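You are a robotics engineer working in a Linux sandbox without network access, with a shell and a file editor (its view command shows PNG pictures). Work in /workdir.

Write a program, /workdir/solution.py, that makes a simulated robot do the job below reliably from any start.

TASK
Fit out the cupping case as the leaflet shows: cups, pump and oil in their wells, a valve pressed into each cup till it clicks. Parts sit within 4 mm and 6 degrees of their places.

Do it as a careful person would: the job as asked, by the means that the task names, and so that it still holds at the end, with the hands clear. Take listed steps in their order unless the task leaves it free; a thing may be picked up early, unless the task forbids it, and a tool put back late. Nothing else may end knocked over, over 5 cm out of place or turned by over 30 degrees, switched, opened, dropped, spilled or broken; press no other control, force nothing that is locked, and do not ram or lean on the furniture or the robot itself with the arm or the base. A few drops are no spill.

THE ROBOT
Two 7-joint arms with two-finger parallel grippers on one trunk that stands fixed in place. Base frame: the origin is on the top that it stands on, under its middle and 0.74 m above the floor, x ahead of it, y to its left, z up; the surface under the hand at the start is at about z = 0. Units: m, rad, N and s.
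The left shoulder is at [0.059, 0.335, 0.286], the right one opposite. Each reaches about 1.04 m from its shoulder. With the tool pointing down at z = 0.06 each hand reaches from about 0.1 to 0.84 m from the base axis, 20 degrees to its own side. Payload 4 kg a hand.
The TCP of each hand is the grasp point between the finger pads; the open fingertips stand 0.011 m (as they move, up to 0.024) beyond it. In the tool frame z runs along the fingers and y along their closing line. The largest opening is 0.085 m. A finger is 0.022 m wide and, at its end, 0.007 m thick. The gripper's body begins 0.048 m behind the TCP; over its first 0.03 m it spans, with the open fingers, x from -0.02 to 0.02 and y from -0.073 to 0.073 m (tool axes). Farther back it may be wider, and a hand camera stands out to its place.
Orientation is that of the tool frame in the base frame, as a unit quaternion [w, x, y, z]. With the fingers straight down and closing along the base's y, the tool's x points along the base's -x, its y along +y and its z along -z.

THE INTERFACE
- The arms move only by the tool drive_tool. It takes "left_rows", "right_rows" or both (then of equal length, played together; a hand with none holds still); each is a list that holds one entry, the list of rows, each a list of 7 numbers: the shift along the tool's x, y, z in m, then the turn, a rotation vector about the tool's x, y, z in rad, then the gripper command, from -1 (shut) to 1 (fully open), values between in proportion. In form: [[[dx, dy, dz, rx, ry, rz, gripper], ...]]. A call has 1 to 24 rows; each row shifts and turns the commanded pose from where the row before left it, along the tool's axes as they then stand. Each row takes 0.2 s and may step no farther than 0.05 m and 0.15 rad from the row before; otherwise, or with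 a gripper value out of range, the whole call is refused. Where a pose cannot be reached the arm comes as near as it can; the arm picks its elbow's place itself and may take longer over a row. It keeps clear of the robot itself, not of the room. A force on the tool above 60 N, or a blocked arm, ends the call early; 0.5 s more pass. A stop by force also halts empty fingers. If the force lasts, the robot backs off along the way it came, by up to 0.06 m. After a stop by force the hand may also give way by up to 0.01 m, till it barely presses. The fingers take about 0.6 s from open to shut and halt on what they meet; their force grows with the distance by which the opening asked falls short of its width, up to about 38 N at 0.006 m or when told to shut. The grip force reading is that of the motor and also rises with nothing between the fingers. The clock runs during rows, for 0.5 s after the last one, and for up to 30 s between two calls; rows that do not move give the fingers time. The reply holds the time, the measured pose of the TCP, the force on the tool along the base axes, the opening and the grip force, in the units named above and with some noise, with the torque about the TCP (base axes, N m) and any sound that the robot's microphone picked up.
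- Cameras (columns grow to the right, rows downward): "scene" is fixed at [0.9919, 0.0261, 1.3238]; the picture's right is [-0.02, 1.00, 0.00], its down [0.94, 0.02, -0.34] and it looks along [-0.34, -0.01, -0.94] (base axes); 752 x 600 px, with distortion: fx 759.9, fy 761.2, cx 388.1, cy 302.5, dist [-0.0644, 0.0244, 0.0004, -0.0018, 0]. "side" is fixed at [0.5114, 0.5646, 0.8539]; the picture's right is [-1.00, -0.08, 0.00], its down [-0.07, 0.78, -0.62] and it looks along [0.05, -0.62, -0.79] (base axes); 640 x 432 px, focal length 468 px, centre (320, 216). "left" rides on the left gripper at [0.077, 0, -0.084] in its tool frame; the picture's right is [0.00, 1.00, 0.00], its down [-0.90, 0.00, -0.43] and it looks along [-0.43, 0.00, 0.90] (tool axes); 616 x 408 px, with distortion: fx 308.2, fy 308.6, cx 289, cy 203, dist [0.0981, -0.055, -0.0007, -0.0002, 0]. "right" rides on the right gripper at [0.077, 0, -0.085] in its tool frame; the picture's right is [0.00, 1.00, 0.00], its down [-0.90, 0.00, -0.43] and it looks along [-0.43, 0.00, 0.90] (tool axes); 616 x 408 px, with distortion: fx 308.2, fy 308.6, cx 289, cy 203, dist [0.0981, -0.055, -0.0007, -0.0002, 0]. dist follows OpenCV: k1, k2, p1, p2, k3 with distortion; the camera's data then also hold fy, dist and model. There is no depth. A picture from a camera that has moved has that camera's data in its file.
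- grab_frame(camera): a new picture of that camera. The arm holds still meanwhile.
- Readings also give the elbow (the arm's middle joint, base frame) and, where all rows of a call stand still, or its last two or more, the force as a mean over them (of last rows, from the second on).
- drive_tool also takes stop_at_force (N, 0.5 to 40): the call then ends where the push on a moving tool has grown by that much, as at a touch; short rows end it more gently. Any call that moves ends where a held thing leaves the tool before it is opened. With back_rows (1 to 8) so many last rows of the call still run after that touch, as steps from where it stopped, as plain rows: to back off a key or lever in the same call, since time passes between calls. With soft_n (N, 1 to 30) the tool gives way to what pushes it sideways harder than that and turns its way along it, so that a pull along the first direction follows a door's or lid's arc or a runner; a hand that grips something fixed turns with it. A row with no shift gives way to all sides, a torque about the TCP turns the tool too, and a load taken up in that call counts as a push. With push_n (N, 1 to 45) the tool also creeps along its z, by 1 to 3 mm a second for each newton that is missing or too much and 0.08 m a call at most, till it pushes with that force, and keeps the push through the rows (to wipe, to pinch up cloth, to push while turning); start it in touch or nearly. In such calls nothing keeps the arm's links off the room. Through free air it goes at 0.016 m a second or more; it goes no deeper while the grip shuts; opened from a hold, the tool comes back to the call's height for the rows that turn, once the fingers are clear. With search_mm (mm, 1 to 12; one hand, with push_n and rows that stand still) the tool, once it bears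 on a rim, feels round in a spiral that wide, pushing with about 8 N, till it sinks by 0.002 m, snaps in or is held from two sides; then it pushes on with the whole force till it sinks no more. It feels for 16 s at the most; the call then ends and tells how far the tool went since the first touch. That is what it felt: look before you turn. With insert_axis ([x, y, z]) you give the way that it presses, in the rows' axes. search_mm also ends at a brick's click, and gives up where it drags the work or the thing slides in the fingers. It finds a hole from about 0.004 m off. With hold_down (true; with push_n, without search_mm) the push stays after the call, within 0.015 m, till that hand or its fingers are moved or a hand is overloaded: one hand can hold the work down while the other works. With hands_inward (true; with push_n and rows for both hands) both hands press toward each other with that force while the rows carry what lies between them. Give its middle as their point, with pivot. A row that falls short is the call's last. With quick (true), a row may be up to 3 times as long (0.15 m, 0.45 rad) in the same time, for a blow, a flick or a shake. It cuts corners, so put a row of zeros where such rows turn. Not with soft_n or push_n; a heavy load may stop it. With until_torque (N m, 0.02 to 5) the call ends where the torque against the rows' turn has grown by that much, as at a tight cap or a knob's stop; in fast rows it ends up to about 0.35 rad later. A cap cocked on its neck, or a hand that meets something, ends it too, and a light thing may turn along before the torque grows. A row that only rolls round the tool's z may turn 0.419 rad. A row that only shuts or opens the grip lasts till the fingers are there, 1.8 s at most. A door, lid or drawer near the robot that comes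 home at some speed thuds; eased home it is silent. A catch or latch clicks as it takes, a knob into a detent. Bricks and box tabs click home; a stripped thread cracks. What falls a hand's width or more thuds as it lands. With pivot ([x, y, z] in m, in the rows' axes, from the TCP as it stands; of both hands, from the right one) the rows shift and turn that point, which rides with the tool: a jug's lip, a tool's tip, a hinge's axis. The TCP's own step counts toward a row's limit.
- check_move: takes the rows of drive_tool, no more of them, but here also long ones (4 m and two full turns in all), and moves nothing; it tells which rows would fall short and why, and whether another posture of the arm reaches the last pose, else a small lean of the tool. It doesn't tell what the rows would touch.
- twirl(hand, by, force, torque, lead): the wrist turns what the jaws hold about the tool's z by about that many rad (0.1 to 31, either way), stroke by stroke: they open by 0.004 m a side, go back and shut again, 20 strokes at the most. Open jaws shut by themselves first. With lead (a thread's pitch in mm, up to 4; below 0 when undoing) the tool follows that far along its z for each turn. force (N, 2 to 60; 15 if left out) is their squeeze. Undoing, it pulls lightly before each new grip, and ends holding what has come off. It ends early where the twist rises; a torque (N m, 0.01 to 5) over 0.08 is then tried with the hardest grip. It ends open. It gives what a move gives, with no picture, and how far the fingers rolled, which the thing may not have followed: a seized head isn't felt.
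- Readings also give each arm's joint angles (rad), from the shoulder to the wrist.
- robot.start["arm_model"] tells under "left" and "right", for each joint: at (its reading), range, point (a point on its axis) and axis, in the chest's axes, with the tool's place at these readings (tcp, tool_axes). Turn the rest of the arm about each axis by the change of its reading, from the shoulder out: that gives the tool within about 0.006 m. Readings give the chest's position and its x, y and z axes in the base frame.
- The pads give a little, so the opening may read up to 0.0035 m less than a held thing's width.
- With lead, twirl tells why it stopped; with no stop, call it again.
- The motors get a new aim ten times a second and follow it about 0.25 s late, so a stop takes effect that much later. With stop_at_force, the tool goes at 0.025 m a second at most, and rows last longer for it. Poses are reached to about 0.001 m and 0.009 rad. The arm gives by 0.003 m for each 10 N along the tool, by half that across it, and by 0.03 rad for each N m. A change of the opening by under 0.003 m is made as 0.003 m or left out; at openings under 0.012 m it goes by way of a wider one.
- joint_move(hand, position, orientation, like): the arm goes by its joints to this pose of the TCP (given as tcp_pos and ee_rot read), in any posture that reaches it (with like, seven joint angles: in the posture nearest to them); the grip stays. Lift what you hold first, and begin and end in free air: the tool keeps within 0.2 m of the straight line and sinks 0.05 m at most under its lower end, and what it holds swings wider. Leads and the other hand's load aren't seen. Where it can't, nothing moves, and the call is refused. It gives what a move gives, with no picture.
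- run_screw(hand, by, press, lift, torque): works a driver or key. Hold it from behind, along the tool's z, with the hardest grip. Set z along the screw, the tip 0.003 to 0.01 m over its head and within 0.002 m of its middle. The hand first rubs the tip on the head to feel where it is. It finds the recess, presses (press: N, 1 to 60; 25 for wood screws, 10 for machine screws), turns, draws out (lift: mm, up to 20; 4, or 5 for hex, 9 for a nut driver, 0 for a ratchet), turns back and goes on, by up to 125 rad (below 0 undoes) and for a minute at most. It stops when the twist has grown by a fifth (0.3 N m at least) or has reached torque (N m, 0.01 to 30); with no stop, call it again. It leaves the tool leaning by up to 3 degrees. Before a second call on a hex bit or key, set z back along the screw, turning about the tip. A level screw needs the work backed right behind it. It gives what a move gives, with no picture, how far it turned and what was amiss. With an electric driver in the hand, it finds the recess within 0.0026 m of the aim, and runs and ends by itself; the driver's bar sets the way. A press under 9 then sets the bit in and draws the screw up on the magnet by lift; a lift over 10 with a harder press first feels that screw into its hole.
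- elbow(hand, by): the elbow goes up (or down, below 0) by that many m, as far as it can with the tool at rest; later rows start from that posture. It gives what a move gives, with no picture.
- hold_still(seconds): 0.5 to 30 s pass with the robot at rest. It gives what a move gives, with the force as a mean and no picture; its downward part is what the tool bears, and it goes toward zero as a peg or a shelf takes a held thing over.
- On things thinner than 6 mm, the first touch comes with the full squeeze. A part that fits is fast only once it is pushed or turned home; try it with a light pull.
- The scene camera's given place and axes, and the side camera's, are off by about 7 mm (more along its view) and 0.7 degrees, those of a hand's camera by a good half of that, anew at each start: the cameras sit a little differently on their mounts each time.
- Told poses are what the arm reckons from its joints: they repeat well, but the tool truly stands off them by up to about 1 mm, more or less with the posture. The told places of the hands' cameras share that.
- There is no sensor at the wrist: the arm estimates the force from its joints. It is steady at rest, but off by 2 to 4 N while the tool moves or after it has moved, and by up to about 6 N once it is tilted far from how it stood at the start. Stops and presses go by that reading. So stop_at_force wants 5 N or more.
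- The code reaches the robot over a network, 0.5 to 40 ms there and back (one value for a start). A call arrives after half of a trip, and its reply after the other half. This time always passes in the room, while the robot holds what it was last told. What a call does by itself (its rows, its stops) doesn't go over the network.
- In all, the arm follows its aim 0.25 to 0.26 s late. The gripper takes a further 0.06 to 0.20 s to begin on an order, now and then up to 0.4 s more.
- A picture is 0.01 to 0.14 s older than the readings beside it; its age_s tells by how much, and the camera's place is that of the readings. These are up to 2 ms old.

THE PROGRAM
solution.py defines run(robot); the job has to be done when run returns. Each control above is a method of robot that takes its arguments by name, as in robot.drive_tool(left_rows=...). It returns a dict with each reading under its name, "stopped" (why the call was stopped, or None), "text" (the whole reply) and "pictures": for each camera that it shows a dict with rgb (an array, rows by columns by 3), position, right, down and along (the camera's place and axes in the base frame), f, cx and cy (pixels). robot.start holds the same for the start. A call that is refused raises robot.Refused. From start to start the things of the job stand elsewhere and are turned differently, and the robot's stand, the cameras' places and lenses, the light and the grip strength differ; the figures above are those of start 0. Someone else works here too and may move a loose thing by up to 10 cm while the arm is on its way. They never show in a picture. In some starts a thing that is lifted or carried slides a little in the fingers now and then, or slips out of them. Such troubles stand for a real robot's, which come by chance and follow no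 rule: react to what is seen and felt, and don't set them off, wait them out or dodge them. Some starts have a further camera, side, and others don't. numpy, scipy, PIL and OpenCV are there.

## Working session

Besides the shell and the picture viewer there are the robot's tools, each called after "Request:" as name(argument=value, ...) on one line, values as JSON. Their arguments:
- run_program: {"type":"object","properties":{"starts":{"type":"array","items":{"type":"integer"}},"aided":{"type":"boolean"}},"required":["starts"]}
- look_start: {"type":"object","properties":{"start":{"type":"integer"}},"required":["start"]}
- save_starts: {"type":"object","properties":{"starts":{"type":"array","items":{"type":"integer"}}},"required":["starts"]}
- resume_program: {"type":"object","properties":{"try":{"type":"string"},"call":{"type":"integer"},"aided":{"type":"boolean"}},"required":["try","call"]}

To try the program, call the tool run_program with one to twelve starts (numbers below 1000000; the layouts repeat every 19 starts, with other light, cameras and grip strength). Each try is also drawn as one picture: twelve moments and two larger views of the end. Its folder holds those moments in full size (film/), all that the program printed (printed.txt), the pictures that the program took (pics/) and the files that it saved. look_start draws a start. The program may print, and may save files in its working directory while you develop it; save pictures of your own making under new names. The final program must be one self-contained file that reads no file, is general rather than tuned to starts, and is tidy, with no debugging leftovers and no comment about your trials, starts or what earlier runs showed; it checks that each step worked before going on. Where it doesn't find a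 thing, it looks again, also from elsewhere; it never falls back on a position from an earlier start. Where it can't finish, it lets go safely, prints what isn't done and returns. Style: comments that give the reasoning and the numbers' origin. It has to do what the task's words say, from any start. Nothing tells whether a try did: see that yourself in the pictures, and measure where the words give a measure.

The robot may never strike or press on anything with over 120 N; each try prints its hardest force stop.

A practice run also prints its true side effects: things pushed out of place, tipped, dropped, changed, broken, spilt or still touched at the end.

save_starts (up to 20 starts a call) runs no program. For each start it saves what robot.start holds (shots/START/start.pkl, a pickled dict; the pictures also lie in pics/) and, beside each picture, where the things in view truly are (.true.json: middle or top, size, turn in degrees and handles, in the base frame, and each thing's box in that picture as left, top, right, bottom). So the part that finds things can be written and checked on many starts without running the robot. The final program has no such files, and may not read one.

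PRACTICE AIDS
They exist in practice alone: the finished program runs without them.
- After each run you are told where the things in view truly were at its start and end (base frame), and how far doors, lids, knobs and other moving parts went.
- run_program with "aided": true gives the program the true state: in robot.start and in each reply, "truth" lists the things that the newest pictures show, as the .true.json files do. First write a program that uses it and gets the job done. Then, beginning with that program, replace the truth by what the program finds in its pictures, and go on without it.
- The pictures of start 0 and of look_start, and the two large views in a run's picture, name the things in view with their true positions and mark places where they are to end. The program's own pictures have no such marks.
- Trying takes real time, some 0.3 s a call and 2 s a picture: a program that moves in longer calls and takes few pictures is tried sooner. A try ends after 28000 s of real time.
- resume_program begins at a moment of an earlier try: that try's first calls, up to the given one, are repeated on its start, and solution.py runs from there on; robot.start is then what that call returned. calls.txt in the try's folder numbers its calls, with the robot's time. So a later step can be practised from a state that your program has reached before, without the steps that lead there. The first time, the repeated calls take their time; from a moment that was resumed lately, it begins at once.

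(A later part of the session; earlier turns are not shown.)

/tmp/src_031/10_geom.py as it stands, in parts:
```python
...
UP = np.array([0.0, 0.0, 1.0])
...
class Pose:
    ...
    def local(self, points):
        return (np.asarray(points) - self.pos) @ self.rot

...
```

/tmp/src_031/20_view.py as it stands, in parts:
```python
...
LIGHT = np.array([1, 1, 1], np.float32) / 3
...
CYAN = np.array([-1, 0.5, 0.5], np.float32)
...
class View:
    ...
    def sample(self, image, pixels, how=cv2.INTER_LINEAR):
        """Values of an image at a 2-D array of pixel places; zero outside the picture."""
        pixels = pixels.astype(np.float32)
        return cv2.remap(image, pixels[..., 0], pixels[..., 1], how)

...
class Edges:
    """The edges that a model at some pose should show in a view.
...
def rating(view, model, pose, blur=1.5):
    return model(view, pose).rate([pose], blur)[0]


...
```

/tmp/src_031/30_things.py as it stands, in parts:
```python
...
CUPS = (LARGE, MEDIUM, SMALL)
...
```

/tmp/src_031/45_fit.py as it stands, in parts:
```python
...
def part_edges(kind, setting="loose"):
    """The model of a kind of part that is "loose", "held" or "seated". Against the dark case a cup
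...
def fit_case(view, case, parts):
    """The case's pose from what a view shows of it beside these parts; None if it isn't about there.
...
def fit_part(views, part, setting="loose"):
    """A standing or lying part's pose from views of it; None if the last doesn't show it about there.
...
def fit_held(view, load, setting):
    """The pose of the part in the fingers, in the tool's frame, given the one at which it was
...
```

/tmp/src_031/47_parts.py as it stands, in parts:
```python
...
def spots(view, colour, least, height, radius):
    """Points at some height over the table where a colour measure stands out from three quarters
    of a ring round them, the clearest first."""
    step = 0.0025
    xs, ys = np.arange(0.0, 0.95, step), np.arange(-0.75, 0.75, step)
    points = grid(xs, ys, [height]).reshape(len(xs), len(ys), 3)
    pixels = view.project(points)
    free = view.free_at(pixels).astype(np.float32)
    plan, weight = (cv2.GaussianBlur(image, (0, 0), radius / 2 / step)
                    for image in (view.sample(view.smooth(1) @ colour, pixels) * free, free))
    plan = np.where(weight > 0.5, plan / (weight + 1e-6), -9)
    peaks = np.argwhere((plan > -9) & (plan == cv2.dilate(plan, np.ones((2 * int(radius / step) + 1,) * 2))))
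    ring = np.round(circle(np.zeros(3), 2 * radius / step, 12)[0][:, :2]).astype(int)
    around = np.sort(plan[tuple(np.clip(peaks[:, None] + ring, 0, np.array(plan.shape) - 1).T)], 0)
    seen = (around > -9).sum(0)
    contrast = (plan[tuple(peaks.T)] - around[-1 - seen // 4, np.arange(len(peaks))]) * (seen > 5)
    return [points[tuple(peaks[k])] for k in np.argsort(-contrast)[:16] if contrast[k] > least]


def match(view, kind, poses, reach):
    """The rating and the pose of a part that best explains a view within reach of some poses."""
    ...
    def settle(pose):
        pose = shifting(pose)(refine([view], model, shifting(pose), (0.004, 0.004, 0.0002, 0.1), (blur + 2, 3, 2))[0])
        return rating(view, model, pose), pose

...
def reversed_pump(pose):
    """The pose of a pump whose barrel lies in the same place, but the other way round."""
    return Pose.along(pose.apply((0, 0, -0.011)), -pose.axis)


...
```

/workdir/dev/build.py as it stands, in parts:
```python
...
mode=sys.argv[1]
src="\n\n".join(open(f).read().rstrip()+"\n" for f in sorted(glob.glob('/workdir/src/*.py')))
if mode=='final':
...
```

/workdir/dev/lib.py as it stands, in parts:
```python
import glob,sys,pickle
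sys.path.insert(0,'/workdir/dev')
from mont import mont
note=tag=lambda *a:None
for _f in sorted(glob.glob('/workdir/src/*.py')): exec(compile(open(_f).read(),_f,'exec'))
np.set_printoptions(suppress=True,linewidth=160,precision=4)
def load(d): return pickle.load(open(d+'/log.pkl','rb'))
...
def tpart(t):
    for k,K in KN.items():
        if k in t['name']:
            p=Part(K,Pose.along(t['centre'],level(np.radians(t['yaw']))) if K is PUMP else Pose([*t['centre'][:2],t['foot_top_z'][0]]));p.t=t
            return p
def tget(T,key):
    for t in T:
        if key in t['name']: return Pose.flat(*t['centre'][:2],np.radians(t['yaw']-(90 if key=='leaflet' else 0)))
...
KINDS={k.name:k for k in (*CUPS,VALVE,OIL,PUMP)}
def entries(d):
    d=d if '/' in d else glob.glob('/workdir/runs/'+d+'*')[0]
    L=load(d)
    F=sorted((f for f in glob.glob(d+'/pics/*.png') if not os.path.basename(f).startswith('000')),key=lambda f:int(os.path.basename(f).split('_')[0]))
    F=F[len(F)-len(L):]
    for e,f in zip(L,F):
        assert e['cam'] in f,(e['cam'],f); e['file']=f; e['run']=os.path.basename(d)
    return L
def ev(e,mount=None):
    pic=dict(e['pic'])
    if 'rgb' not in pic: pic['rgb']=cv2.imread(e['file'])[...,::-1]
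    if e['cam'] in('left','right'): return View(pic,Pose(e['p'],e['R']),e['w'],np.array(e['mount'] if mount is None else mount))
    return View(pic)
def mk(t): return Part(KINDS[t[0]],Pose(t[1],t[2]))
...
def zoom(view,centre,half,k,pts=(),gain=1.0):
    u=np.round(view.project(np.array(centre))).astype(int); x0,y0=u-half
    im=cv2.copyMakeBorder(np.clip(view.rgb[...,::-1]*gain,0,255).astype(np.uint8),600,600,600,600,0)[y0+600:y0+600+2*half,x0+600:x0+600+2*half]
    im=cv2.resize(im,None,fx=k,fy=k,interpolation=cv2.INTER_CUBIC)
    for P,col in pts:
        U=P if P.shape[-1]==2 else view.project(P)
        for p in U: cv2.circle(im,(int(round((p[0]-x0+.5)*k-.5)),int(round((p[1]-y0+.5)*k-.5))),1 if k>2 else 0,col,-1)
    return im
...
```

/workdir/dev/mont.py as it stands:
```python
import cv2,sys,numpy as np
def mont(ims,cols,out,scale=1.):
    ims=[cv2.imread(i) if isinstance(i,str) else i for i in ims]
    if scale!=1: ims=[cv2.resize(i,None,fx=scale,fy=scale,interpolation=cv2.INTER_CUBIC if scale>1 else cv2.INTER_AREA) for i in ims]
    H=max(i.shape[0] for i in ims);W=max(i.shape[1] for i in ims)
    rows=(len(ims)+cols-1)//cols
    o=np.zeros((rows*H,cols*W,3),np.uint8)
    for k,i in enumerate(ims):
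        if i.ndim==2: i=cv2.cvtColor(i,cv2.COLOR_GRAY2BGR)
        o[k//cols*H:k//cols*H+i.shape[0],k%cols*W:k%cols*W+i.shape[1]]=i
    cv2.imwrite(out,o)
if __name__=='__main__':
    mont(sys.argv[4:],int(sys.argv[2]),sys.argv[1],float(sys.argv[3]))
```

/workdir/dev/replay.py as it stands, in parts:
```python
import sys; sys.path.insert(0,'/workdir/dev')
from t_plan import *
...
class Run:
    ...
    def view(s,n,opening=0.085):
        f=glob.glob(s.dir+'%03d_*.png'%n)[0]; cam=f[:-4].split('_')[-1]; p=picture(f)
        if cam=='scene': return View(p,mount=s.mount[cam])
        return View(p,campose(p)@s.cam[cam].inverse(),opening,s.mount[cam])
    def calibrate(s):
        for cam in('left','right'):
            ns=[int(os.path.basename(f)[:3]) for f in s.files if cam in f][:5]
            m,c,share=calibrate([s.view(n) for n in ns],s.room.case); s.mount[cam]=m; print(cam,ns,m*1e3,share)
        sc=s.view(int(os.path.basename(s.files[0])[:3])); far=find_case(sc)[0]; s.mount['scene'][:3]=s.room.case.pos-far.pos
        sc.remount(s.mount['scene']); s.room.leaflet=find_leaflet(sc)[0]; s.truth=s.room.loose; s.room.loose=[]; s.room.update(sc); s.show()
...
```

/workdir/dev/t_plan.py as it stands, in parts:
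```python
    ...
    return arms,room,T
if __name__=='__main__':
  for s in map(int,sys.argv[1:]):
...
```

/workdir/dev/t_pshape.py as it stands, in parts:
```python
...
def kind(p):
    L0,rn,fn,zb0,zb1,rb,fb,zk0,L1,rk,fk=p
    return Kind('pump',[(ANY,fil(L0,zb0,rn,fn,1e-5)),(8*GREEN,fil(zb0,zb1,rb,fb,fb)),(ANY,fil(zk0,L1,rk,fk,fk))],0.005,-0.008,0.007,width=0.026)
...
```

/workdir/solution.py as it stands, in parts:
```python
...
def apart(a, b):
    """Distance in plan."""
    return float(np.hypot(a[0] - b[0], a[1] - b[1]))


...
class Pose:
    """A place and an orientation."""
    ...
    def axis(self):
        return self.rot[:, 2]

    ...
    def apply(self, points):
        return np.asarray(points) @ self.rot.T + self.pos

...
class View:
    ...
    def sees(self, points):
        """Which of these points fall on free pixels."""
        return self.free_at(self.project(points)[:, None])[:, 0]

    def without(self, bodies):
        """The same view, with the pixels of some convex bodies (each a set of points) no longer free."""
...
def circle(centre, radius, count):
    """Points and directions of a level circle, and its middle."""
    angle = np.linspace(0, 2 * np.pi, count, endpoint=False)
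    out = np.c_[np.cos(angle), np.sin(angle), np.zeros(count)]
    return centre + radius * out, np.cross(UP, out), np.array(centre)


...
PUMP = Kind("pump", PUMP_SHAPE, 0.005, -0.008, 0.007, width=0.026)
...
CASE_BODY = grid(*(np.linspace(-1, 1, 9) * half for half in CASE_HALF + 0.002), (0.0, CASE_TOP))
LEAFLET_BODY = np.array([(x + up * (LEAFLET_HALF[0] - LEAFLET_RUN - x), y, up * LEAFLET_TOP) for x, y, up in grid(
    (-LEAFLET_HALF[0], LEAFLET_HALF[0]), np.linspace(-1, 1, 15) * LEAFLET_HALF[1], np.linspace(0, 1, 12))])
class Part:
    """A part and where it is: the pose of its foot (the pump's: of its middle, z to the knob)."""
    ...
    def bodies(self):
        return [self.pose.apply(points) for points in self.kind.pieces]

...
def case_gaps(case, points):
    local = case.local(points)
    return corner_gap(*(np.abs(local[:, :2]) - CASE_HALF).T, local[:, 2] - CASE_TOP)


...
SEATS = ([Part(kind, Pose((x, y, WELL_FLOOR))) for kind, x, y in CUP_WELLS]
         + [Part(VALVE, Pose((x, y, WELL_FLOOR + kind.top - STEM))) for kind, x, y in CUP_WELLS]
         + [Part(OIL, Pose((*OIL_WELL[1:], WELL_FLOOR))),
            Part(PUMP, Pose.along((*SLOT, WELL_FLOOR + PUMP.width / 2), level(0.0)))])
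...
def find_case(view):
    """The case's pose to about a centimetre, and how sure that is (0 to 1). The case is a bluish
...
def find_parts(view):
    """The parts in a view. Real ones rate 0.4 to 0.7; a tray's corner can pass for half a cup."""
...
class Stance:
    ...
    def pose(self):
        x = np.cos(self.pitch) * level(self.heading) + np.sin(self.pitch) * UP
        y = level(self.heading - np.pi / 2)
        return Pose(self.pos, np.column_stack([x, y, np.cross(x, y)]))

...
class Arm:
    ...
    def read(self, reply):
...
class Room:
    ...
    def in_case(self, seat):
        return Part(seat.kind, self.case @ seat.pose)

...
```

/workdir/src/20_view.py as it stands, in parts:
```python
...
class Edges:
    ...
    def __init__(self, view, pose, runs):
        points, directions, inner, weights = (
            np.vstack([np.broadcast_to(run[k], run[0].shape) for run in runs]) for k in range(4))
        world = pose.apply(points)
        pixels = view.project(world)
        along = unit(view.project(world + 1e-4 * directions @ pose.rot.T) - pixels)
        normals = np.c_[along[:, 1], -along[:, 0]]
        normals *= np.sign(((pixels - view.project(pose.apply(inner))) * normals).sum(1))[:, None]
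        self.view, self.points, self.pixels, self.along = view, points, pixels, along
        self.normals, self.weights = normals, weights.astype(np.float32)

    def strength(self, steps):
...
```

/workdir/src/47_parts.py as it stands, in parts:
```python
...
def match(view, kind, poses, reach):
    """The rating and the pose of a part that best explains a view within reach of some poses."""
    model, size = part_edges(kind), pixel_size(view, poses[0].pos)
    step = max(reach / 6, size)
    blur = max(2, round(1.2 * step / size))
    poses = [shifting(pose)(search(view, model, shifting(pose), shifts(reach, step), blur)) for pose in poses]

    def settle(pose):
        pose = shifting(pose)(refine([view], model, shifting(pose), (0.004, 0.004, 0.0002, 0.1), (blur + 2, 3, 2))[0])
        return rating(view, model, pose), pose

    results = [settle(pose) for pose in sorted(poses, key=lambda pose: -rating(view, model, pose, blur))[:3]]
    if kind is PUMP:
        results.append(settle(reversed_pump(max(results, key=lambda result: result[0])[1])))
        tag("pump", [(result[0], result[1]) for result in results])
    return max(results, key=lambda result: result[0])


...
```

View /workdir/v/a.png

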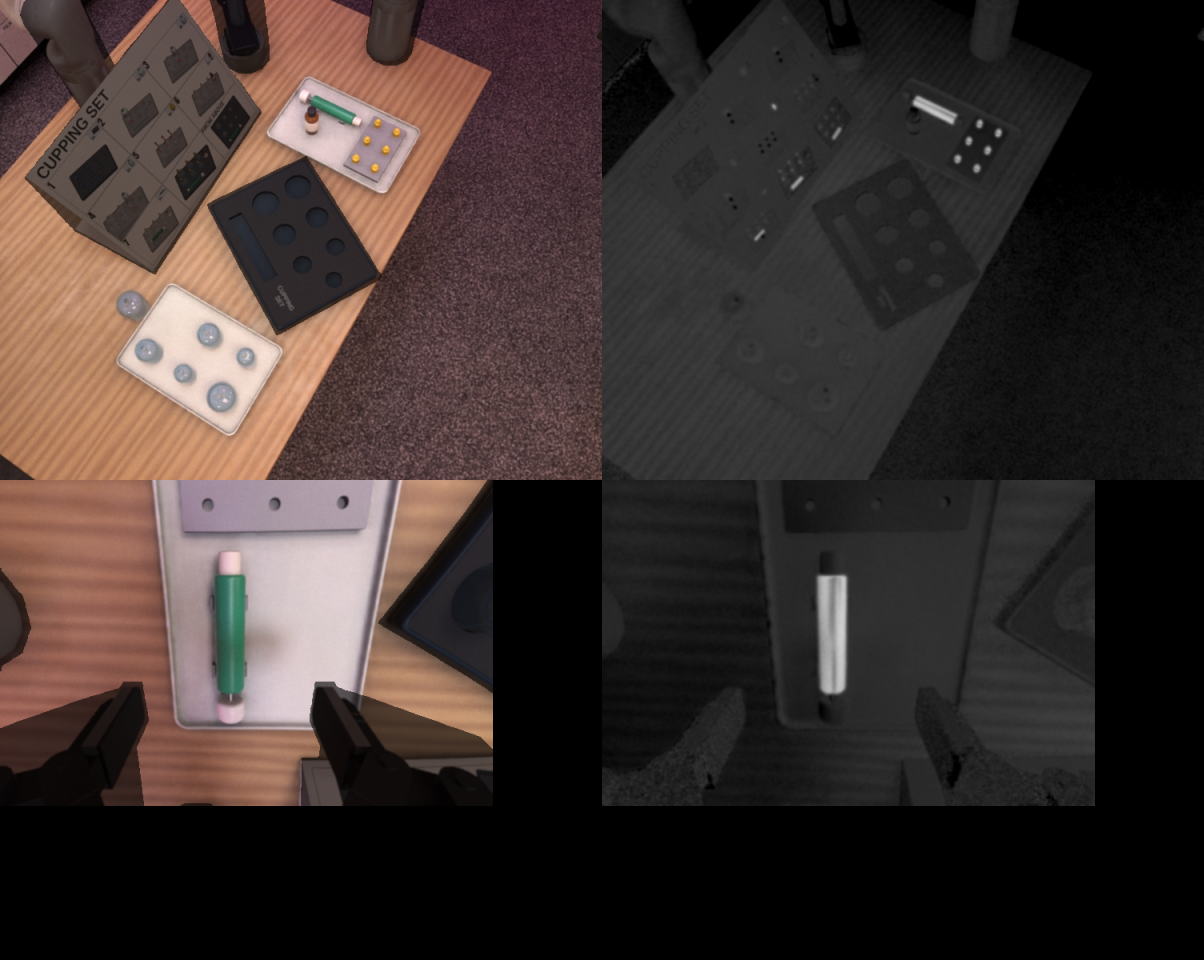

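```bash
cd /workdir; cmp solution.py /tmp/final_031.py && echo same; cp -r src /tmp/src_031; cp /tmp/final_031.py dev/final_031.py.txt
cat > dev/bench.py <<'E'
# detector benchmark: python3 dev/bench.py OUT [patch.py] ; uses dev runs with truth
import sys,time; sys.path.insert(0,'/workdir/dev')
from replay import *
import lib
from multiprocessing import Pool
RUNS='017_start109 020_start111 020_start114 020_start118 022_start119 022_start120 022_start121 022_start123 022_start124 022_start126 022_start127 022_start128 022_start129 022_start130 027_start131 027_start132 027_start133 027_start134 027_start135 027_start137 027_start138 027_start139 027_start140 027_start141 027_start145 029_start144 031_start148 031_start150'.split()
N=[]; lib.tag=lambda *a:N.append(a)
POSTS=[np.vstack([circle((*post,z),.052,12)[0] for z in np.linspace(0,.3,7)]) for post in((0,0),(.06,.335),(.06,-.335))]
def items(r):
    if r.startswith('031'):
        s=int(r[-3:]); R=Run('031',s)
        import io,contextlib
        with contextlib.redirect_stdout(io.StringIO()): R.calibrate()
        T=[tpart(t) for t in R.T if 'tray' not in t['name'] and tpart(t)]
        def less(*gone): return [p for p in T if all(apart(p.pose.pos,g)>.01 for g in gone)]
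        l1,l2,m1,m2,s1=(.631,-.251),(.798,-.186),(.691,-.305),(.685,-.192),(.744,-.245)
        plan={148:[(7,less(),0),(51,less(),0),(76,less(l1),1),(107,less(l1,l2),2),(114,less(l1,l2),2),(139,less(l1,l2,m1),3),(145,less(l1,l2,m1),3),(169,less(l1,l2,m1,m2),4),(197,less(l1,l2,m1,m2,s1),5),(206,less(l1,l2,m1,m2,s1),5)],
              150:[(n,[p for p in T if p.kind is PUMP],13) for n in(412,416,420,424,428,433,437)]}[s]
        for n,P,k in plan:
            v=R.view(n); yield n,v.without([R.room.case.apply(CASE_BODY),R.room.leaflet.apply(LEAFLET_BODY)]+POSTS+[b for x in SEATS[:k] for b in R.room.in_case(x).bodies()]),P
        return
    L=entries('runs/'+r); tc=tget(L[0]['truth'],'case'); leaf=Pose(*L[20]['leaflet']); nv=0
    for i,e in enumerate(L[:130]):
        if not(e['tag']=='look' or i==0) or e['load']: continue
        if 7<=len(e['placed'])<=11 and len(e['placed'])!=9: continue
        v=ev(e); lf=leaf
        if e['cam']=='scene': v.pos=v.pos+tc.pos-find_case(v)[0].pos
        v=v.without([tc.apply(CASE_BODY),lf.apply(LEAFLET_BODY)]+POSTS+[b for t in e['placed'].values() for b in Part(KINDS[t[0]],tc@Pose(t[1],t[2])).bodies()])
        yield i,v,[p for p in (tpart(t) for t in e['truth'] if 'tray' not in t['name']) if p and case_gaps(tc,p.pose.pos[None]*(1,1,0))[0]>0]
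def work(r):
    out=[]
    for i,v,T in items(r):
        N.clear(); t=time.time(); F=lib.find_parts(v); t=time.time()-t; cam='scene' if v.tool is None else 'hand'
        out.append(dict(what='time',cam=cam,t=t))
        C=[n for n in N if n[0]=='cand']; used=set()
        for p in T:
            c=[n for n in C if apart(n[3].pos,p.pose.pos)<.02 and n[1][-3:]==p.kind.name[-3:]]; used|={id(n) for n in c}
            vis=v.sees(np.vstack(p.bodies())).mean()
            if vis<0.9: continue
            n=max(c,key=lambda n:n[2]) if c else None
            f=[q for q in F if apart(q.pose.pos,p.pose.pos)<.02 and q.kind.name[-3:]==p.kind.name[-3:]]
            out.append(dict(what='real',run=r,i=i,cam=cam,kind=p.kind.name,sure=n[2] if n else 0,found=bool(f),ok=bool(f) and f[0].kind.name==p.kind.name and f[0].pose.axis@p.pose.axis>.99,err=apart(f[0].pose.pos,p.pose.pos) if f else 0,pos=p.pose.pos))
        for n in C:
            if id(n) not in used: out.append(dict(what='false',run=r,i=i,cam=cam,kind=n[1],sure=n[2],found=any(q.pose is n[3] for q in F),pos=n[3].pos))
    return out
def report(O,verbose=True):
    for cam in('scene','hand'):
        print(cam,'time %.2f'%np.mean([o['t'] for o in O if o['what']=='time' and o['cam']==cam]))
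        for k in('cup','lve','oil','ump'):
            A=[o for o in O if o['what']=='real' and o['cam']==cam and o['kind'].endswith(k)]; B=[o for o in O if o['what']=='false' and o['cam']==cam and o['kind'].endswith(k)]
            print('  ',k,len(A),'miss',sum(not o['found'] for o in A),'wrong',sum(o['found'] and not o['ok'] for o in A),'sure',np.percentile([o['sure'] for o in A],[1,5,50]).round(2),'err',(np.percentile([o['err'] for o in A if o['ok']],[50,95,100])*1e3).round(1),'| false',len(B),'taken',sum(o['found'] for o in B),np.sort([o['sure'] for o in B])[-4:].round(2))
if __name__=='__main__':
    for f in sys.argv[2:]: exec(open(f).read() if f.endswith('.py') else f,lib.__dict__)
    cv2.setNumThreads(1)
    with Pool(2) as p: O=sum(p.map(work,RUNS,1),[])
    pickle.dump(O,open(f'/tmp/bench_{sys.argv[1]}.pkl','wb')); report(O)
E
export OMP_NUM_THREADS=1 OPENBLAS_NUM_THREADS=1; time python3 dev/bench.py base
```

```text
same
scene time 0.84
   cup 162 miss 0 wrong 1 sure [0.53 0.55 0.61] err [ 2.1  6.8 12.7] | false 64 taken 13 [0.52 0.55 0.57 0.61]
   lve 162 miss 0 wrong 0 sure [0.57 0.59 0.63] err [2.1 5.7 9. ] | false 15 taken 1 [0.43 0.43 0.45 0.45]
   oil 27 miss 2 wrong 0 sure [0.3  0.34 0.55] err [2.  4.9 7.2] | false 431 taken 1 [0.35 0.35 0.36 0.37]
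   ump 29 miss 0 wrong 0 sure [0.55 0.55 0.6 ] err [3.2 7.8 8.7] | false 26 taken 0 [0.32 0.32 0.33 0.34]
hand time 0.48
   cup 379 miss 14 wrong 0 sure [0.   0.49 0.61] err [1.1 2.  3. ] | false 111 taken 0 [0.34 0.36 0.37 0.41]
   lve 242 miss 0 wrong 0 sure [0.61 0.62 0.68] err [1.  1.9 2.3] | false 46 taken 0 [0.32 0.32 0.34 0.36]
   oil 37 miss 0 wrong 0 sure [0.37 0.39 0.45] err [1.1 2.6 3.9] | false 789 taken 0 [0.24 0.25 0.25 0.26]
   ump 84 miss 3 wrong 2 sure [0.   0.42 0.58] err [1.1 2.  5. ] | false 219 taken 0 [0.26 0.26 0.28 0.29]
real	1m44.061s
user	3m16.908s
sys	0m3.720s
```

```bash
cd /workdir; cat > dev/bl.py <<'E'
import pickle,sys,numpy as np
O=pickle.load(open(f'/tmp/bench_{sys.argv[1]}.pkl','rb'))
for o in O:
    if o['what']=='real' and not o['ok'] or o['what']=='false' and o['found']: print(o['what'],o['run'],o['i'],o['cam'],o['kind'],'%.2f'%o['sure'],o['found'],(o['pos'][:2]*1e3).round())
E
python3 dev/bl.py base
export OMP_NUM_THREADS=1 OPENBLAS_NUM_THREADS=1
sed -i 's|seen // 4|seen // 3|; s|stands out from three quarters|stands out from two thirds|' src/47_parts.py
python3 dev/bench.py c3 'for k in CUPS: k.colours=[25*(CYAN-0.25*LIGHT)]*2'; python3 dev/bl.py c3 | grep -v '^false'
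```

```text
false 017_start109 0 scene valve 0.45 True [369. 220.]
false 017_start109 0 scene medium cup 0.48 True [600. 351.]
false 020_start111 0 scene medium cup 0.52 True [301. 309.]
false 020_start118 0 scene large cup 0.45 True [200. 161.]
false 020_start118 0 scene medium cup 0.51 True [311. 326.]
false 022_start120 0 scene medium cup 0.50 True [575. 338.]
false 022_start123 0 scene small cup 0.57 True [ 803. -738.]
real 022_start124 21 hand small cup 0.00 False [ 482. -444.]
real 022_start124 27 hand small cup 0.44 False [ 482. -444.]
real 022_start124 27 hand small cup 0.00 False [ 566. -368.]
real 022_start124 33 hand small cup 0.00 False [ 482. -444.]
real 022_start124 44 hand pump 0.00 False [421. 202.]
false 022_start126 0 scene oil 0.37 True [267. 651.]
false 027_start133 0 scene small cup 0.47 True [ 27. -40.]
real 027_start134 0 scene oil 0.29 False [251.  65.]
false 027_start138 0 scene small cup 0.55 True [ 791. -761.]
false 027_start139 0 scene small cup 0.61 True [ 209. -753.]
false 027_start139 0 scene medium cup 0.47 True [576. 347.]
false 027_start141 0 scene medium cup 0.51 True [595. 346.]
real 027_start145 0 scene oil 0.32 False [182.  74.]
false 029_start144 0 scene medium cup 0.47 True [408. 225.]
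real 031_start148 7 scene large cup 0.58 True [ 798. -186.]
false 031_start148 7 scene medium cup 0.46 True [ 551. -685.]
real 031_start148 51 hand medium cup 0.29 False [ 685. -192.]
real 031_start148 107 hand medium cup 0.35 False [ 691. -305.]
real 031_start148 107 hand medium cup 0.40 False [ 685. -192.]
real 031_start148 107 hand small cup 0.00 False [ 744. -245.]
real 031_start148 114 hand small cup 0.00 False [ 744. -245.]
real 031_start148 139 hand medium cup 0.38 False [ 685. -192.]
real 031_start148 139 hand small cup 0.00 False [ 744. -245.]
real 031_start148 139 hand small cup 0.26 False [ 739. -132.]
real 031_start148 145 hand small cup 0.27 False [ 739. -132.]
real 031_start148 169 hand small cup 0.44 False [ 739. -132.]
real 031_start150 412 hand pump 0.41 True [208. 150.]
real 031_start150 416 hand pump 0.00 False [208. 150.]
real 031_start150 424 hand pump 0.41 True [208. 150.]
real 031_start150 428 hand pump 0.00 False [208. 150.]
scene time 0.91
   cup 162 miss 0 wrong 0 sure [0.65 0.68 0.72] err [ 2.2  7.3 12.1] | false 125 taken 16 [0.57 0.6  0.61 0.61]
   lve 162 miss 0 wrong 0 sure [0.57 0.59 0.63] err [2.1 5.7 9. ] | false 25 taken 1 [0.43 0.44 0.45 0.45]
   oil 27 miss 2 wrong 0 sure [0.3  0.34 0.55] err [2.  4.9 7.2] | false 437 taken 1 [0.35 0.35 0.36 0.37]
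   ump 29 miss 0 wrong 0 sure [0.55 0.55 0.6 ] err [3.3 8.4 9.8] | false 31 taken 0 [0.32 0.32 0.33 0.34]
hand time 0.53
   cup 379 miss 9 wrong 0 sure [0.   0.56 0.67] err [1.1 2.  2.7] | false 188 taken 0 [0.36 0.36 0.41 0.43]
   lve 242 miss 0 wrong 0 sure [0.61 0.62 0.68] err [1.  1.9 2.3] | false 65 taken 0 [0.32 0.34 0.36 0.37]
   oil 37 miss 0 wrong 0 sure [0.37 0.39 0.45] err [1.1 2.6 3.9] | false 1118 taken 0 [0.24 0.25 0.25 0.26]
   ump 84 miss 0 wrong 2 sure [0.41 0.52 0.59] err [1.1 2.  5. ] | false 226 taken 0 [0.26 0.26 0.28 0.29]
real 022_start124 21 hand small cup 0.00 False [ 482. -444.]
real 022_start124 27 hand small cup 0.30 False [ 566. -368.]
real 022_start124 33 hand small cup 0.00 False [ 482. -444.]
real 027_start132 17 hand small cup 0.45 False [ 716. -226.]
real 027_start134 0 scene oil 0.29 False [251.  65.]
real 027_start145 0 scene oil 0.32 False [182.  74.]
real 031_start148 107 hand small cup 0.00 False [ 744. -245.]
real 031_start148 114 hand small cup 0.00 False [ 744. -245.]
real 031_start148 139 hand small cup 0.00 False [ 744. -245.]
real 031_start148 139 hand small cup 0.25 False [ 739. -132.]
real 031_start148 145 hand small cup 0.43 False [ 739. -132.]
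real 031_start150 412 hand pump 0.41 True [208. 150.]
real 031_start150 424 hand pump 0.41 True [208. 150.]
```

```bash
cd /workdir; export OMP_NUM_THREADS=1 OPENBLAS_NUM_THREADS=1
for cfg in "0.25 0.25" "0.4 0.15" "0.6 0.4"; do set -- $cfg; echo "== edges $1 spots $2"
python3 dev/bench.py c_$1_$2 "for k in CUPS: k.colours=[25*(CYAN-$1*LIGHT)]*2" "MARKS=MARKS[:3]+((CUPS,CYAN-$2*LIGHT,0.06,0.026,0.02),)" | grep -E 'time|cup'; python3 dev/bl.py c_$1_$2 | grep '^real.*cup'; done
```

```text
== edges 0.25 spots 0.25
scene time 0.96
   cup 162 miss 0 wrong 0 sure [0.65 0.68 0.72] err [ 2.2  7.3 12.1] | false 184 taken 17 [0.57 0.6  0.61 0.62]
hand time 0.53
   cup 379 miss 7 wrong 0 sure [0.43 0.56 0.66] err [1.1 1.9 2.7] | false 247 taken 0 [0.35 0.38 0.39 0.41]
real 022_start124 27 hand small cup 0.30 False [ 566. -368.]
real 027_start132 17 hand small cup 0.45 False [ 716. -226.]
real 031_start148 107 hand small cup 0.23 False [ 744. -245.]
real 031_start148 114 hand small cup 0.43 False [ 744. -245.]
real 031_start148 139 hand small cup 0.40 False [ 744. -245.]
real 031_start148 139 hand small cup 0.25 False [ 739. -132.]
real 031_start148 145 hand small cup 0.43 False [ 739. -132.]
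== edges 0.4 spots 0.15
scene time 0.91
   cup 162 miss 0 wrong 0 sure [0.7  0.72 0.76] err [ 2.2  7.2 11.9] | false 126 taken 21 [0.62 0.63 0.67 0.67]
hand time 0.53
   cup 379 miss 5 wrong 0 sure [0.42 0.56 0.69] err [1.1 2.  2.7] | false 202 taken 0 [0.38 0.39 0.4  0.45]
real 022_start124 27 hand small cup 0.37 False [ 566. -368.]
real 027_start132 17 hand small cup 0.41 False [ 716. -226.]
real 031_start148 107 hand small cup 0.00 False [ 744. -245.]
real 031_start148 139 hand small cup 0.42 False [ 744. -245.]
real 031_start148 139 hand small cup 0.30 False [ 739. -132.]
== edges 0.6 spots 0.4
scene time 1.02
   cup 162 miss 0 wrong 0 sure [0.74 0.75 0.79] err [ 2.2  7.  11.9] | false 251 taken 49 [0.65 0.69 0.7  0.73]
hand time 0.53
   cup 379 miss 6 wrong 0 sure [0.43 0.57 0.71] err [1.1 2.  2.6] | false 386 taken 0 [0.39 0.4  0.41 0.43]
real 020_start114 16 hand medium cup 0.32 False [ 680. -196.]
real 022_start124 27 hand small cup 0.45 False [ 566. -368.]
real 027_start132 17 hand small cup 0.40 False [ 716. -226.]
real 031_start148 107 hand small cup 0.40 False [ 744. -245.]
real 031_start148 139 hand small cup 0.44 False [ 744. -245.]
real 031_start148 139 hand small cup 0.38 False [ 739. -132.]
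```

```bash
cd /workdir; cat > /tmp/a.py <<'E'
import sys; sys.path.insert(0,'/workdir/dev')
from bench import *
for k in CUPS: k.colours=[25*(CYAN-0.25*LIGHT)]*2
ims=[]
for r,ii,pos in (('022_start124',27,(.566,-.368)),('027_start132',17,(.716,-.226)),('031_start148',107,(.744,-.245)),('031_start148',139,(.739,-.132)),('031_start148',139,(.744,-.245)),('020_start114',16,(.680,-.196))):
    for i,v,T in items(r):
        if i!=ii: continue
        p=min(T,key=lambda p:apart(p.pose.pos,pos)); m=part_edges(p.kind)
        sp=min(spots(v,CYAN-.25*LIGHT,0.06,0.03,0.02),key=lambda s:apart(s,pos))
        s,q=match(v,p.kind,[Pose(sp-0.026*UP)],0.016); f=fit_part([v],p)
        print(r,i,'truth %.2f'%rating(v,m,p.pose),'fit',f and '%.2f'%rating(v,m,f),'spot off',((sp-p.pose.pos)[:2]*1e3).round(),'match %.2f'%s,((q.pos-p.pose.pos)*1e3).round(1))
        ims.append(zoom(v,p.pose.pos+.03*UP,70,3,[(m(v,p.pose).pixels,(0,160,0)),(m(v,q).pixels,(0,0,255))]))
        break
mont(ims,3,'v/a.png')
E
python3 /tmp/a.py
```

```text
022_start124 27 truth 0.14 fit None spot off [-6.  8.] match 0.30 [-0.1 -1.1 -0. ]
027_start132 17 truth 0.46 fit 0.46 spot off [-1. -2.] match 0.45 [-1.2 -1.  -0. ]
031_start148 107 truth 0.12 fit None spot off [-4.  7.] match 0.23 [ 0.2 -2.2 -0.1]
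031_start148 139 truth 0.16 fit None spot off [-1.  7.] match 0.21 [-0.4 -2.  -0. ]
031_start148 139 truth 0.31 fit 0.38 spot off [  1. -13.] match 0.40 [-0.2 -1.3 -0. ]
020_start114 16 truth 0.54 fit 0.57 spot off [-15.   3.] match 0.57 [-1.5  0.6 -0. ]
```

View /workdir/v/a.png

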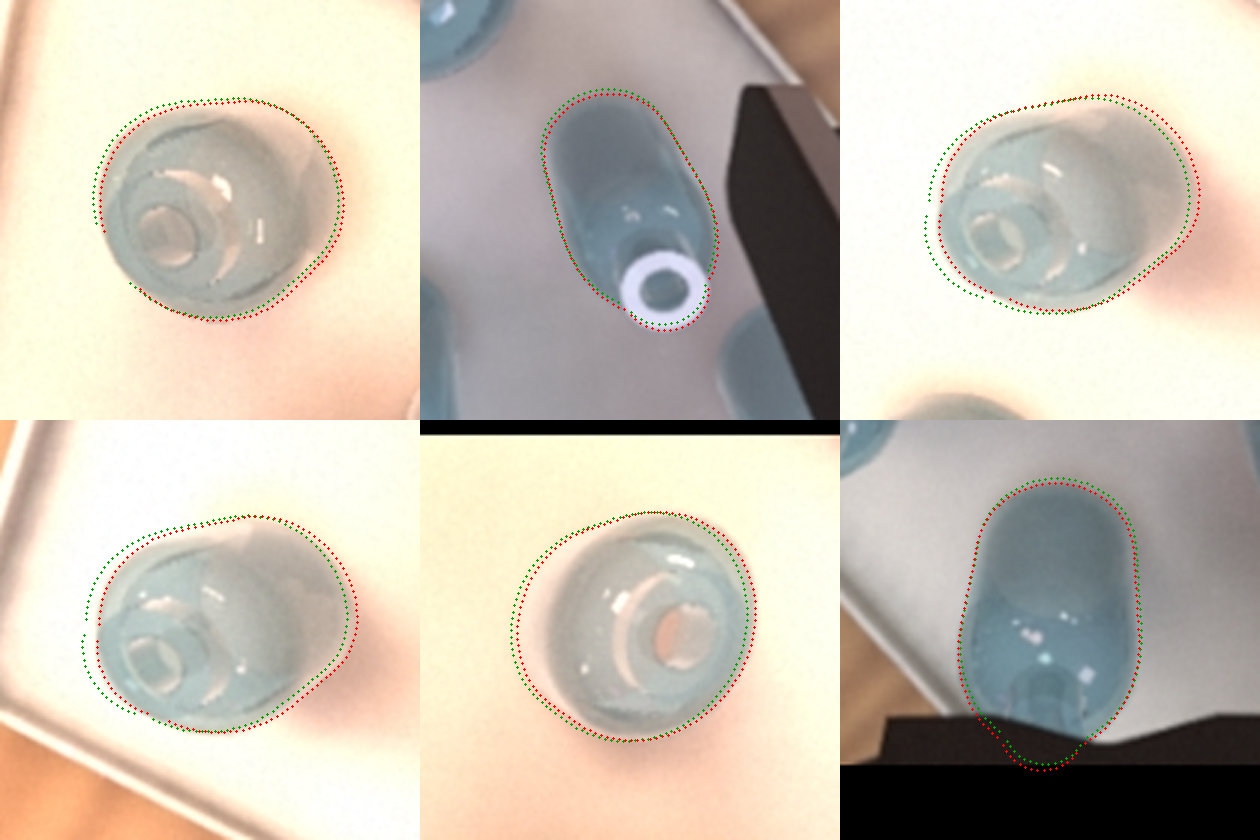

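```bash
cd /workdir; python3 - <<'E'
import re,glob
def sub(a,b):
    hit=[f for f in glob.glob('src/*.py') if a in open(f).read()]
    assert len(hit)==1,(a,hit); s=open(hit[0]).read(); assert s.count(a)==1; open(hit[0],'w').write(s.replace(a,b))
open('dev/sub.py','w').write('''import glob
def sub(a,b):
    hit=[f for f in glob.glob('/workdir/src/*.py') if a in open(f).read()]
    assert len(hit)==1,(a,hit); s=open(hit[0]).read(); assert s.count(a)==1,a; open(hit[0],'w').write(s.replace(a,b))
''')
sub('''        self.view, self.points, self.pixels, self.along = view, points, pixels, along
        self.normals, self.weights = normals, weights.astype(np.float32)
''','''        # Colours are false where a channel is clipped, as on a brightly lit tray; any change counts there.
        clipped = view.sample(view.rgb, (pixels + 4 * normals)[:, None]).max(-1) > 250
        self.view, self.points, self.pixels, self.along = view, points, pixels, along
        self.normals, self.weights = normals, (weights * ~clipped).astype(np.float32)
''')
sub('''    if kind is PUMP:
        results.append(settle(reversed_pump(max(results, key=lambda result: result[0])[1])))
''','''    if kind is PUMP:    # its barrel fits either way round, so both ways are tried from the best place
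        results.append(settle(reversed_pump(max(results, key=lambda result: result[0])[1])))
        results.append(settle(reversed_pump(results[-1][1])))
''')
E
export OMP_NUM_THREADS=1 OPENBLAS_NUM_THREADS=1
for cfg in "0.0 0.25" "0.15 0.25" "0.25 0.25"; do set -- $cfg; echo "== edges $1 spots $2"
python3 dev/bench.py d_$1_$2 "for k in CUPS: k.colours=[25*(CYAN-$1*LIGHT)]*2" "MARKS=MARKS[:3]+((CUPS,CYAN-$2*LIGHT,0.06,0.026,0.02),)" ; python3 dev/bl.py d_$1_$2 | grep '^real'; done
```

```text
== edges 0.0 spots 0.25
scene time 0.99
   cup 162 miss 0 wrong 0 sure [0.53 0.56 0.62] err [ 2.1  6.7 12.7] | false 184 taken 7 [0.52 0.53 0.55 0.61]
   lve 162 miss 0 wrong 0 sure [0.57 0.59 0.63] err [2.1 5.7 9. ] | false 25 taken 1 [0.43 0.44 0.45 0.45]
   oil 27 miss 2 wrong 0 sure [0.3  0.34 0.55] err [2.  4.9 7.2] | false 437 taken 1 [0.35 0.35 0.36 0.37]
   ump 29 miss 0 wrong 0 sure [0.55 0.55 0.61] err [3.2 8.4 8.7] | false 31 taken 0 [0.34 0.34 0.34 0.34]
hand time 0.55
   cup 379 miss 1 wrong 0 sure [0.47 0.53 0.61] err [1.1 1.9 3. ] | false 249 taken 0 [0.32 0.33 0.34 0.34]
   lve 242 miss 0 wrong 0 sure [0.61 0.62 0.68] err [1.  1.9 2.3] | false 65 taken 1 [0.34 0.34 0.36 0.46]
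   oil 37 miss 0 wrong 0 sure [0.37 0.39 0.45] err [1.1 2.6 3.9] | false 1120 taken 0 [0.24 0.25 0.25 0.26]
   ump 84 miss 0 wrong 0 sure [0.53 0.55 0.59] err [1.1 1.9 2.5] | false 226 taken 0 [0.27 0.28 0.28 0.29]
real 027_start134 0 scene oil 0.29 False [251.  65.]
real 027_start145 0 scene oil 0.32 False [182.  74.]
real 031_start148 139 hand small cup 0.37 False [ 744. -245.]
== edges 0.15 spots 0.25
scene time 1.00
   cup 162 miss 0 wrong 0 sure [0.61 0.64 0.68] err [ 2.1  7.2 12.3] | false 184 taken 11 [0.51 0.52 0.59 0.6 ]
   lve 162 miss 0 wrong 0 sure [0.57 0.59 0.63] err [2.1 5.7 9. ] | false 25 taken 1 [0.43 0.44 0.45 0.45]
   oil 27 miss 2 wrong 0 sure [0.3  0.34 0.55] err [2.  4.9 7.2] | false 437 taken 1 [0.35 0.35 0.36 0.37]
   ump 29 miss 0 wrong 0 sure [0.55 0.55 0.61] err [3.2 8.4 8.7] | false 31 taken 0 [0.34 0.34 0.34 0.34]
hand time 0.55
   cup 379 miss 1 wrong 0 sure [0.47 0.53 0.65] err [1.1 1.9 2.8] | false 249 taken 0 [0.35 0.36 0.37 0.38]
   lve 242 miss 0 wrong 0 sure [0.61 0.62 0.68] err [1.  1.9 2.3] | false 65 taken 1 [0.34 0.34 0.36 0.46]
   oil 37 miss 0 wrong 0 sure [0.37 0.39 0.45] err [1.1 2.6 3.9] | false 1120 taken 0 [0.24 0.25 0.25 0.26]
   ump 84 miss 0 wrong 0 sure [0.53 0.55 0.59] err [1.1 1.9 2.5] | false 226 taken 0 [0.27 0.28 0.28 0.29]
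real 027_start134 0 scene oil 0.29 False [251.  65.]
real 027_start145 0 scene oil 0.32 False [182.  74.]
real 031_start148 139 hand small cup 0.33 False [ 744. -245.]
== edges 0.25 spots 0.25
scene time 0.95
   cup 162 miss 0 wrong 0 sure [0.65 0.67 0.72] err [ 2.1  7.3 12.1] | false 184 taken 17 [0.57 0.6  0.61 0.62]
   lve 162 miss 0 wrong 0 sure [0.57 0.59 0.63] err [2.1 5.7 9. ] | false 25 taken 1 [0.43 0.44 0.45 0.45]
   oil 27 miss 2 wrong 0 sure [0.3  0.34 0.55] err [2.  4.9 7.2] | false 437 taken 1 [0.35 0.35 0.36 0.37]
   ump 29 miss 0 wrong 0 sure [0.55 0.55 0.61] err [3.2 8.4 8.7] | false 31 taken 0 [0.34 0.34 0.34 0.34]
hand time 0.53
   cup 379 miss 2 wrong 0 sure [0.47 0.54 0.66] err [1.1 1.9 2.7] | false 248 taken 0 [0.37 0.38 0.39 0.41]
   lve 242 miss 0 wrong 0 sure [0.61 0.62 0.68] err [1.  1.9 2.3] | false 65 taken 1 [0.34 0.34 0.36 0.46]
   oil 37 miss 0 wrong 0 sure [0.37 0.39 0.45] err [1.1 2.6 3.9] | false 1120 taken 0 [0.24 0.25 0.25 0.26]
   ump 84 miss 0 wrong 0 sure [0.53 0.55 0.59] err [1.1 1.9 2.5] | false 226 taken 0 [0.27 0.28 0.28 0.29]
real 027_start132 17 hand small cup 0.45 False [ 716. -226.]
real 027_start134 0 scene oil 0.29 False [251.  65.]
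real 027_start145 0 scene oil 0.32 False [182.  74.]
real 031_start148 139 hand small cup 0.34 False [ 744. -245.]
```

```bash
cd /workdir; python3 - <<'E'
import pickle,numpy as np
O=pickle.load(open('/tmp/bench_d_0.0_0.25.pkl','rb'))
for cam in('scene','hand'):
  for k in('cup','lve','oil','ump'):
    print(cam,k,'real',np.sort([o['sure'] for o in O if o['what']=='real' and o['cam']==cam and o['kind'].endswith(k)])[:8].round(2),'false',np.sort([o['sure'] for o in O if o['what']=='false' and o['cam']==cam and o['kind'].endswith(k)])[-12:].round(2))
E
cat > /tmp/a.py <<'E'
import sys; sys.path.insert(0,'/workdir/dev')
from lib import *
import lib
from collections import defaultdict
new=Edges.__init__
ns={}; src=open('/tmp/src_031/'+[os.path.basename(f) for f in glob.glob('/tmp/src_031/*.py') if 'class Edges' in open(f).read()][0]).read()
g=dict(lib.__dict__); exec(src,g); old=g['Edges'].__init__
for name,init in(('old',old),('new',new)):
    Edges.__init__=init; R=defaultdict(list)
    for r in '022_start124 017_start109 022_start128 020_start118 029_start144 027_start132'.split():
        L=entries('runs/'+r)[:130]; first=None
        for e in L:
            if e['cam']=='scene': continue
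            T=[p for p in (tpart(t) for t in e['truth'] if 'tray' not in t['name']) if p]
            if not T: continue
            if e['tag']=='look': first=ev(e)
            if e['tag'] in('above','around') and first and not e['load']:
                p=min(T,key=lambda p:apart(p.pose.pos,e['p'])); f=fit_part([first,ev(e)],p)
                R[e['tag'],p.kind.name[-3:]].append((Pose(e['p'],e['R']).local(f.pos)-Pose(e['p'],e['R']).local(p.pose.pos))*1e3 if f else [99]*3)
            if e['tag'] in('lifted','over') and e['load']:
                ld=mk(e['load']); v=ev(e); c=[p for p in T if p.kind is ld.kind]
                if not c: continue
                p=min(c,key=lambda p:apart(p.pose.pos,e['p'])); f,sl=fit_held(v,ld,'held' if e['tag']=='over' else 'loose')
                R[e['tag'],p.kind.name[-3:]].append((f.pos-v.tool.local(p.pose.pos))*1e3)
            if e['tag']=='over':
                tc=Pose(*e['case']); v=ev(e); ld=mk(e['load'])
                f=fit_case(v,tc,[Part(KINDS[t[0]],tc@Pose(t[1],t[2])) for t in e['placed'].values()]+[Part(ld.kind,v.tool@ld.pose)])
                if f: R['case',''].append((f.pos-tget(e['truth'],'case').pos)*1e3)
    print(name)
    for k in sorted(R): a=np.array(R[k]); print('  ',k,len(a),'rms',np.sqrt((a**2).mean(0)).round(2),'max',np.abs(a).max(0).round(1))
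E
OMP_NUM_THREADS=1 python3 /tmp/a.py
```

```text
scene cup real [0.51 0.53 0.54 0.55 0.55 0.55 0.55 0.55] false [0.44 0.44 0.44 0.44 0.45 0.45 0.46 0.47 0.52 0.53 0.55 0.61]
scene lve real [0.56 0.57 0.58 0.58 0.58 0.59 0.59 0.59] false [0.39 0.4  0.41 0.41 0.41 0.41 0.43 0.43 0.43 0.44 0.45 0.45]
scene oil real [0.29 0.32 0.39 0.41 0.42 0.42 0.5  0.52] false [0.32 0.32 0.32 0.33 0.33 0.33 0.34 0.34 0.35 0.35 0.36 0.37]
scene ump real [0.54 0.55 0.56 0.57 0.57 0.58 0.59 0.59] false [0.26 0.26 0.27 0.27 0.27 0.32 0.32 0.33 0.34 0.34 0.34 0.34]
hand cup real [0.37 0.45 0.45 0.47 0.47 0.47 0.48 0.48] false [0.3  0.3  0.31 0.31 0.31 0.31 0.31 0.31 0.32 0.33 0.34 0.34]
hand lve real [0.6  0.6  0.61 0.61 0.61 0.61 0.62 0.62] false [0.3  0.31 0.31 0.31 0.32 0.32 0.32 0.33 0.34 0.34 0.36 0.46]
hand oil real [0.37 0.39 0.39 0.4  0.42 0.43 0.43 0.43] false [0.23 0.23 0.23 0.23 0.23 0.24 0.24 0.24 0.24 0.25 0.25 0.26]
hand ump real [0.5  0.54 0.54 0.54 0.55 0.55 0.55 0.55] false [0.25 0.26 0.26 0.26 0.26 0.26 0.26 0.26 0.27 0.28 0.28 0.29]
old
   ('above', 'cup') 36 rms [1.1  0.61 0.92] max [2.3 1.4 1.6]
   ('above', 'lve') 36 rms [0.81 0.62 0.04] max [1.8 1.2 0.1]
   ('above', 'oil') 9 rms [0.74 0.66 0.93] max [1.2 1.3 1.3]
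   ('above', 'ump') 5 rms [0.59 0.72 0.23] max [1.  1.2 0.4]
   ('around', 'cup') 36 rms [1.05 0.61 0.49] max [2.2 1.3 1.1]
   ('around', 'lve') 36 rms [0.8  0.66 0.07] max [1.8 1.3 0.1]
   ('around', 'oil') 9 rms [0.64 0.59 0.3 ] max [1.2 1.2 0.5]
   ('around', 'ump') 5 rms [0.59 0.8  0.3 ] max [1.1 1.2 0.5]
   ('case', '') 99 rms [4.1  3.75 0.15] max [11.2 10.2  0.4]
   ('lifted', 'cup') 12 rms [1.36 0.56 0.58] max [2.2 1.3 1.2]
   ('lifted', 'lve') 12 rms [0.85 0.7  0.4 ] max [1.3 1.6 0.8]
   ('lifted', 'oil') 5 rms [0.75 0.74 0.35] max [1.  0.9 0.4]
   ('lifted', 'ump') 1 rms [0.49 0.05 0.21] max [0.5 0.1 0.2]
   ('over', 'cup') 38 rms [1.71 0.54 1.69] max [7.1 1.4 9.7]
   ('over', 'lve') 38 rms [0.65 0.72 0.65] max [1.4 1.5 1.7]
   ('over', 'oil') 25 rms [0.69 0.94 0.42] max [1.2 1.7 1. ]
   ('over', 'ump') 5 rms [0.77 0.62 0.5 ] max [1.4 1.2 0.8]
new
   ('above', 'cup') 36 rms [1.11 0.61 0.82] max [2.3 1.5 1.6]
   ('above', 'lve') 36 rms [0.81 0.62 0.04] max [1.8 1.2 0.1]
   ('above', 'oil') 9 rms [0.74 0.66 0.93] max [1.2 1.3 1.3]
   ('above', 'ump') 5 rms [0.59 0.72 0.23] max [1.  1.2 0.4]
   ('around', 'cup') 36 rms [1.07 0.61 0.5 ] max [2.2 1.3 1.1]
   ('around', 'lve') 36 rms [0.8  0.66 0.07] max [1.8 1.3 0.1]
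   ('around', 'oil') 9 rms [0.64 0.59 0.3 ] max [1.2 1.2 0.5]
   ('around', 'ump') 5 rms [0.59 0.8  0.3 ] max [1.1 1.2 0.5]
   ('case', '') 99 rms [4.1  3.75 0.15] max [11.2 10.2  0.4]
   ('lifted', 'cup') 12 rms [1.36 0.56 0.58] max [2.2 1.3 1.2]
   ('lifted', 'lve') 12 rms [0.85 0.7  0.4 ] max [1.3 1.6 0.8]
   ('lifted', 'oil') 5 rms [0.75 0.74 0.35] max [1.  0.9 0.4]
   ('lifted', 'ump') 1 rms [0.49 0.05 0.21] max [0.5 0.1 0.2]
   ('over', 'cup') 38 rms [1.71 0.54 1.69] max [7.1 1.4 9.7]
   ('over', 'lve') 38 rms [0.65 0.72 0.65] max [1.4 1.5 1.7]
   ('over', 'oil') 25 rms [0.69 0.94 0.42] max [1.2 1.7 1. ]
   ('over', 'ump') 5 rms [0.77 0.62 0.5 ] max [1.4 1.2 0.8]
```

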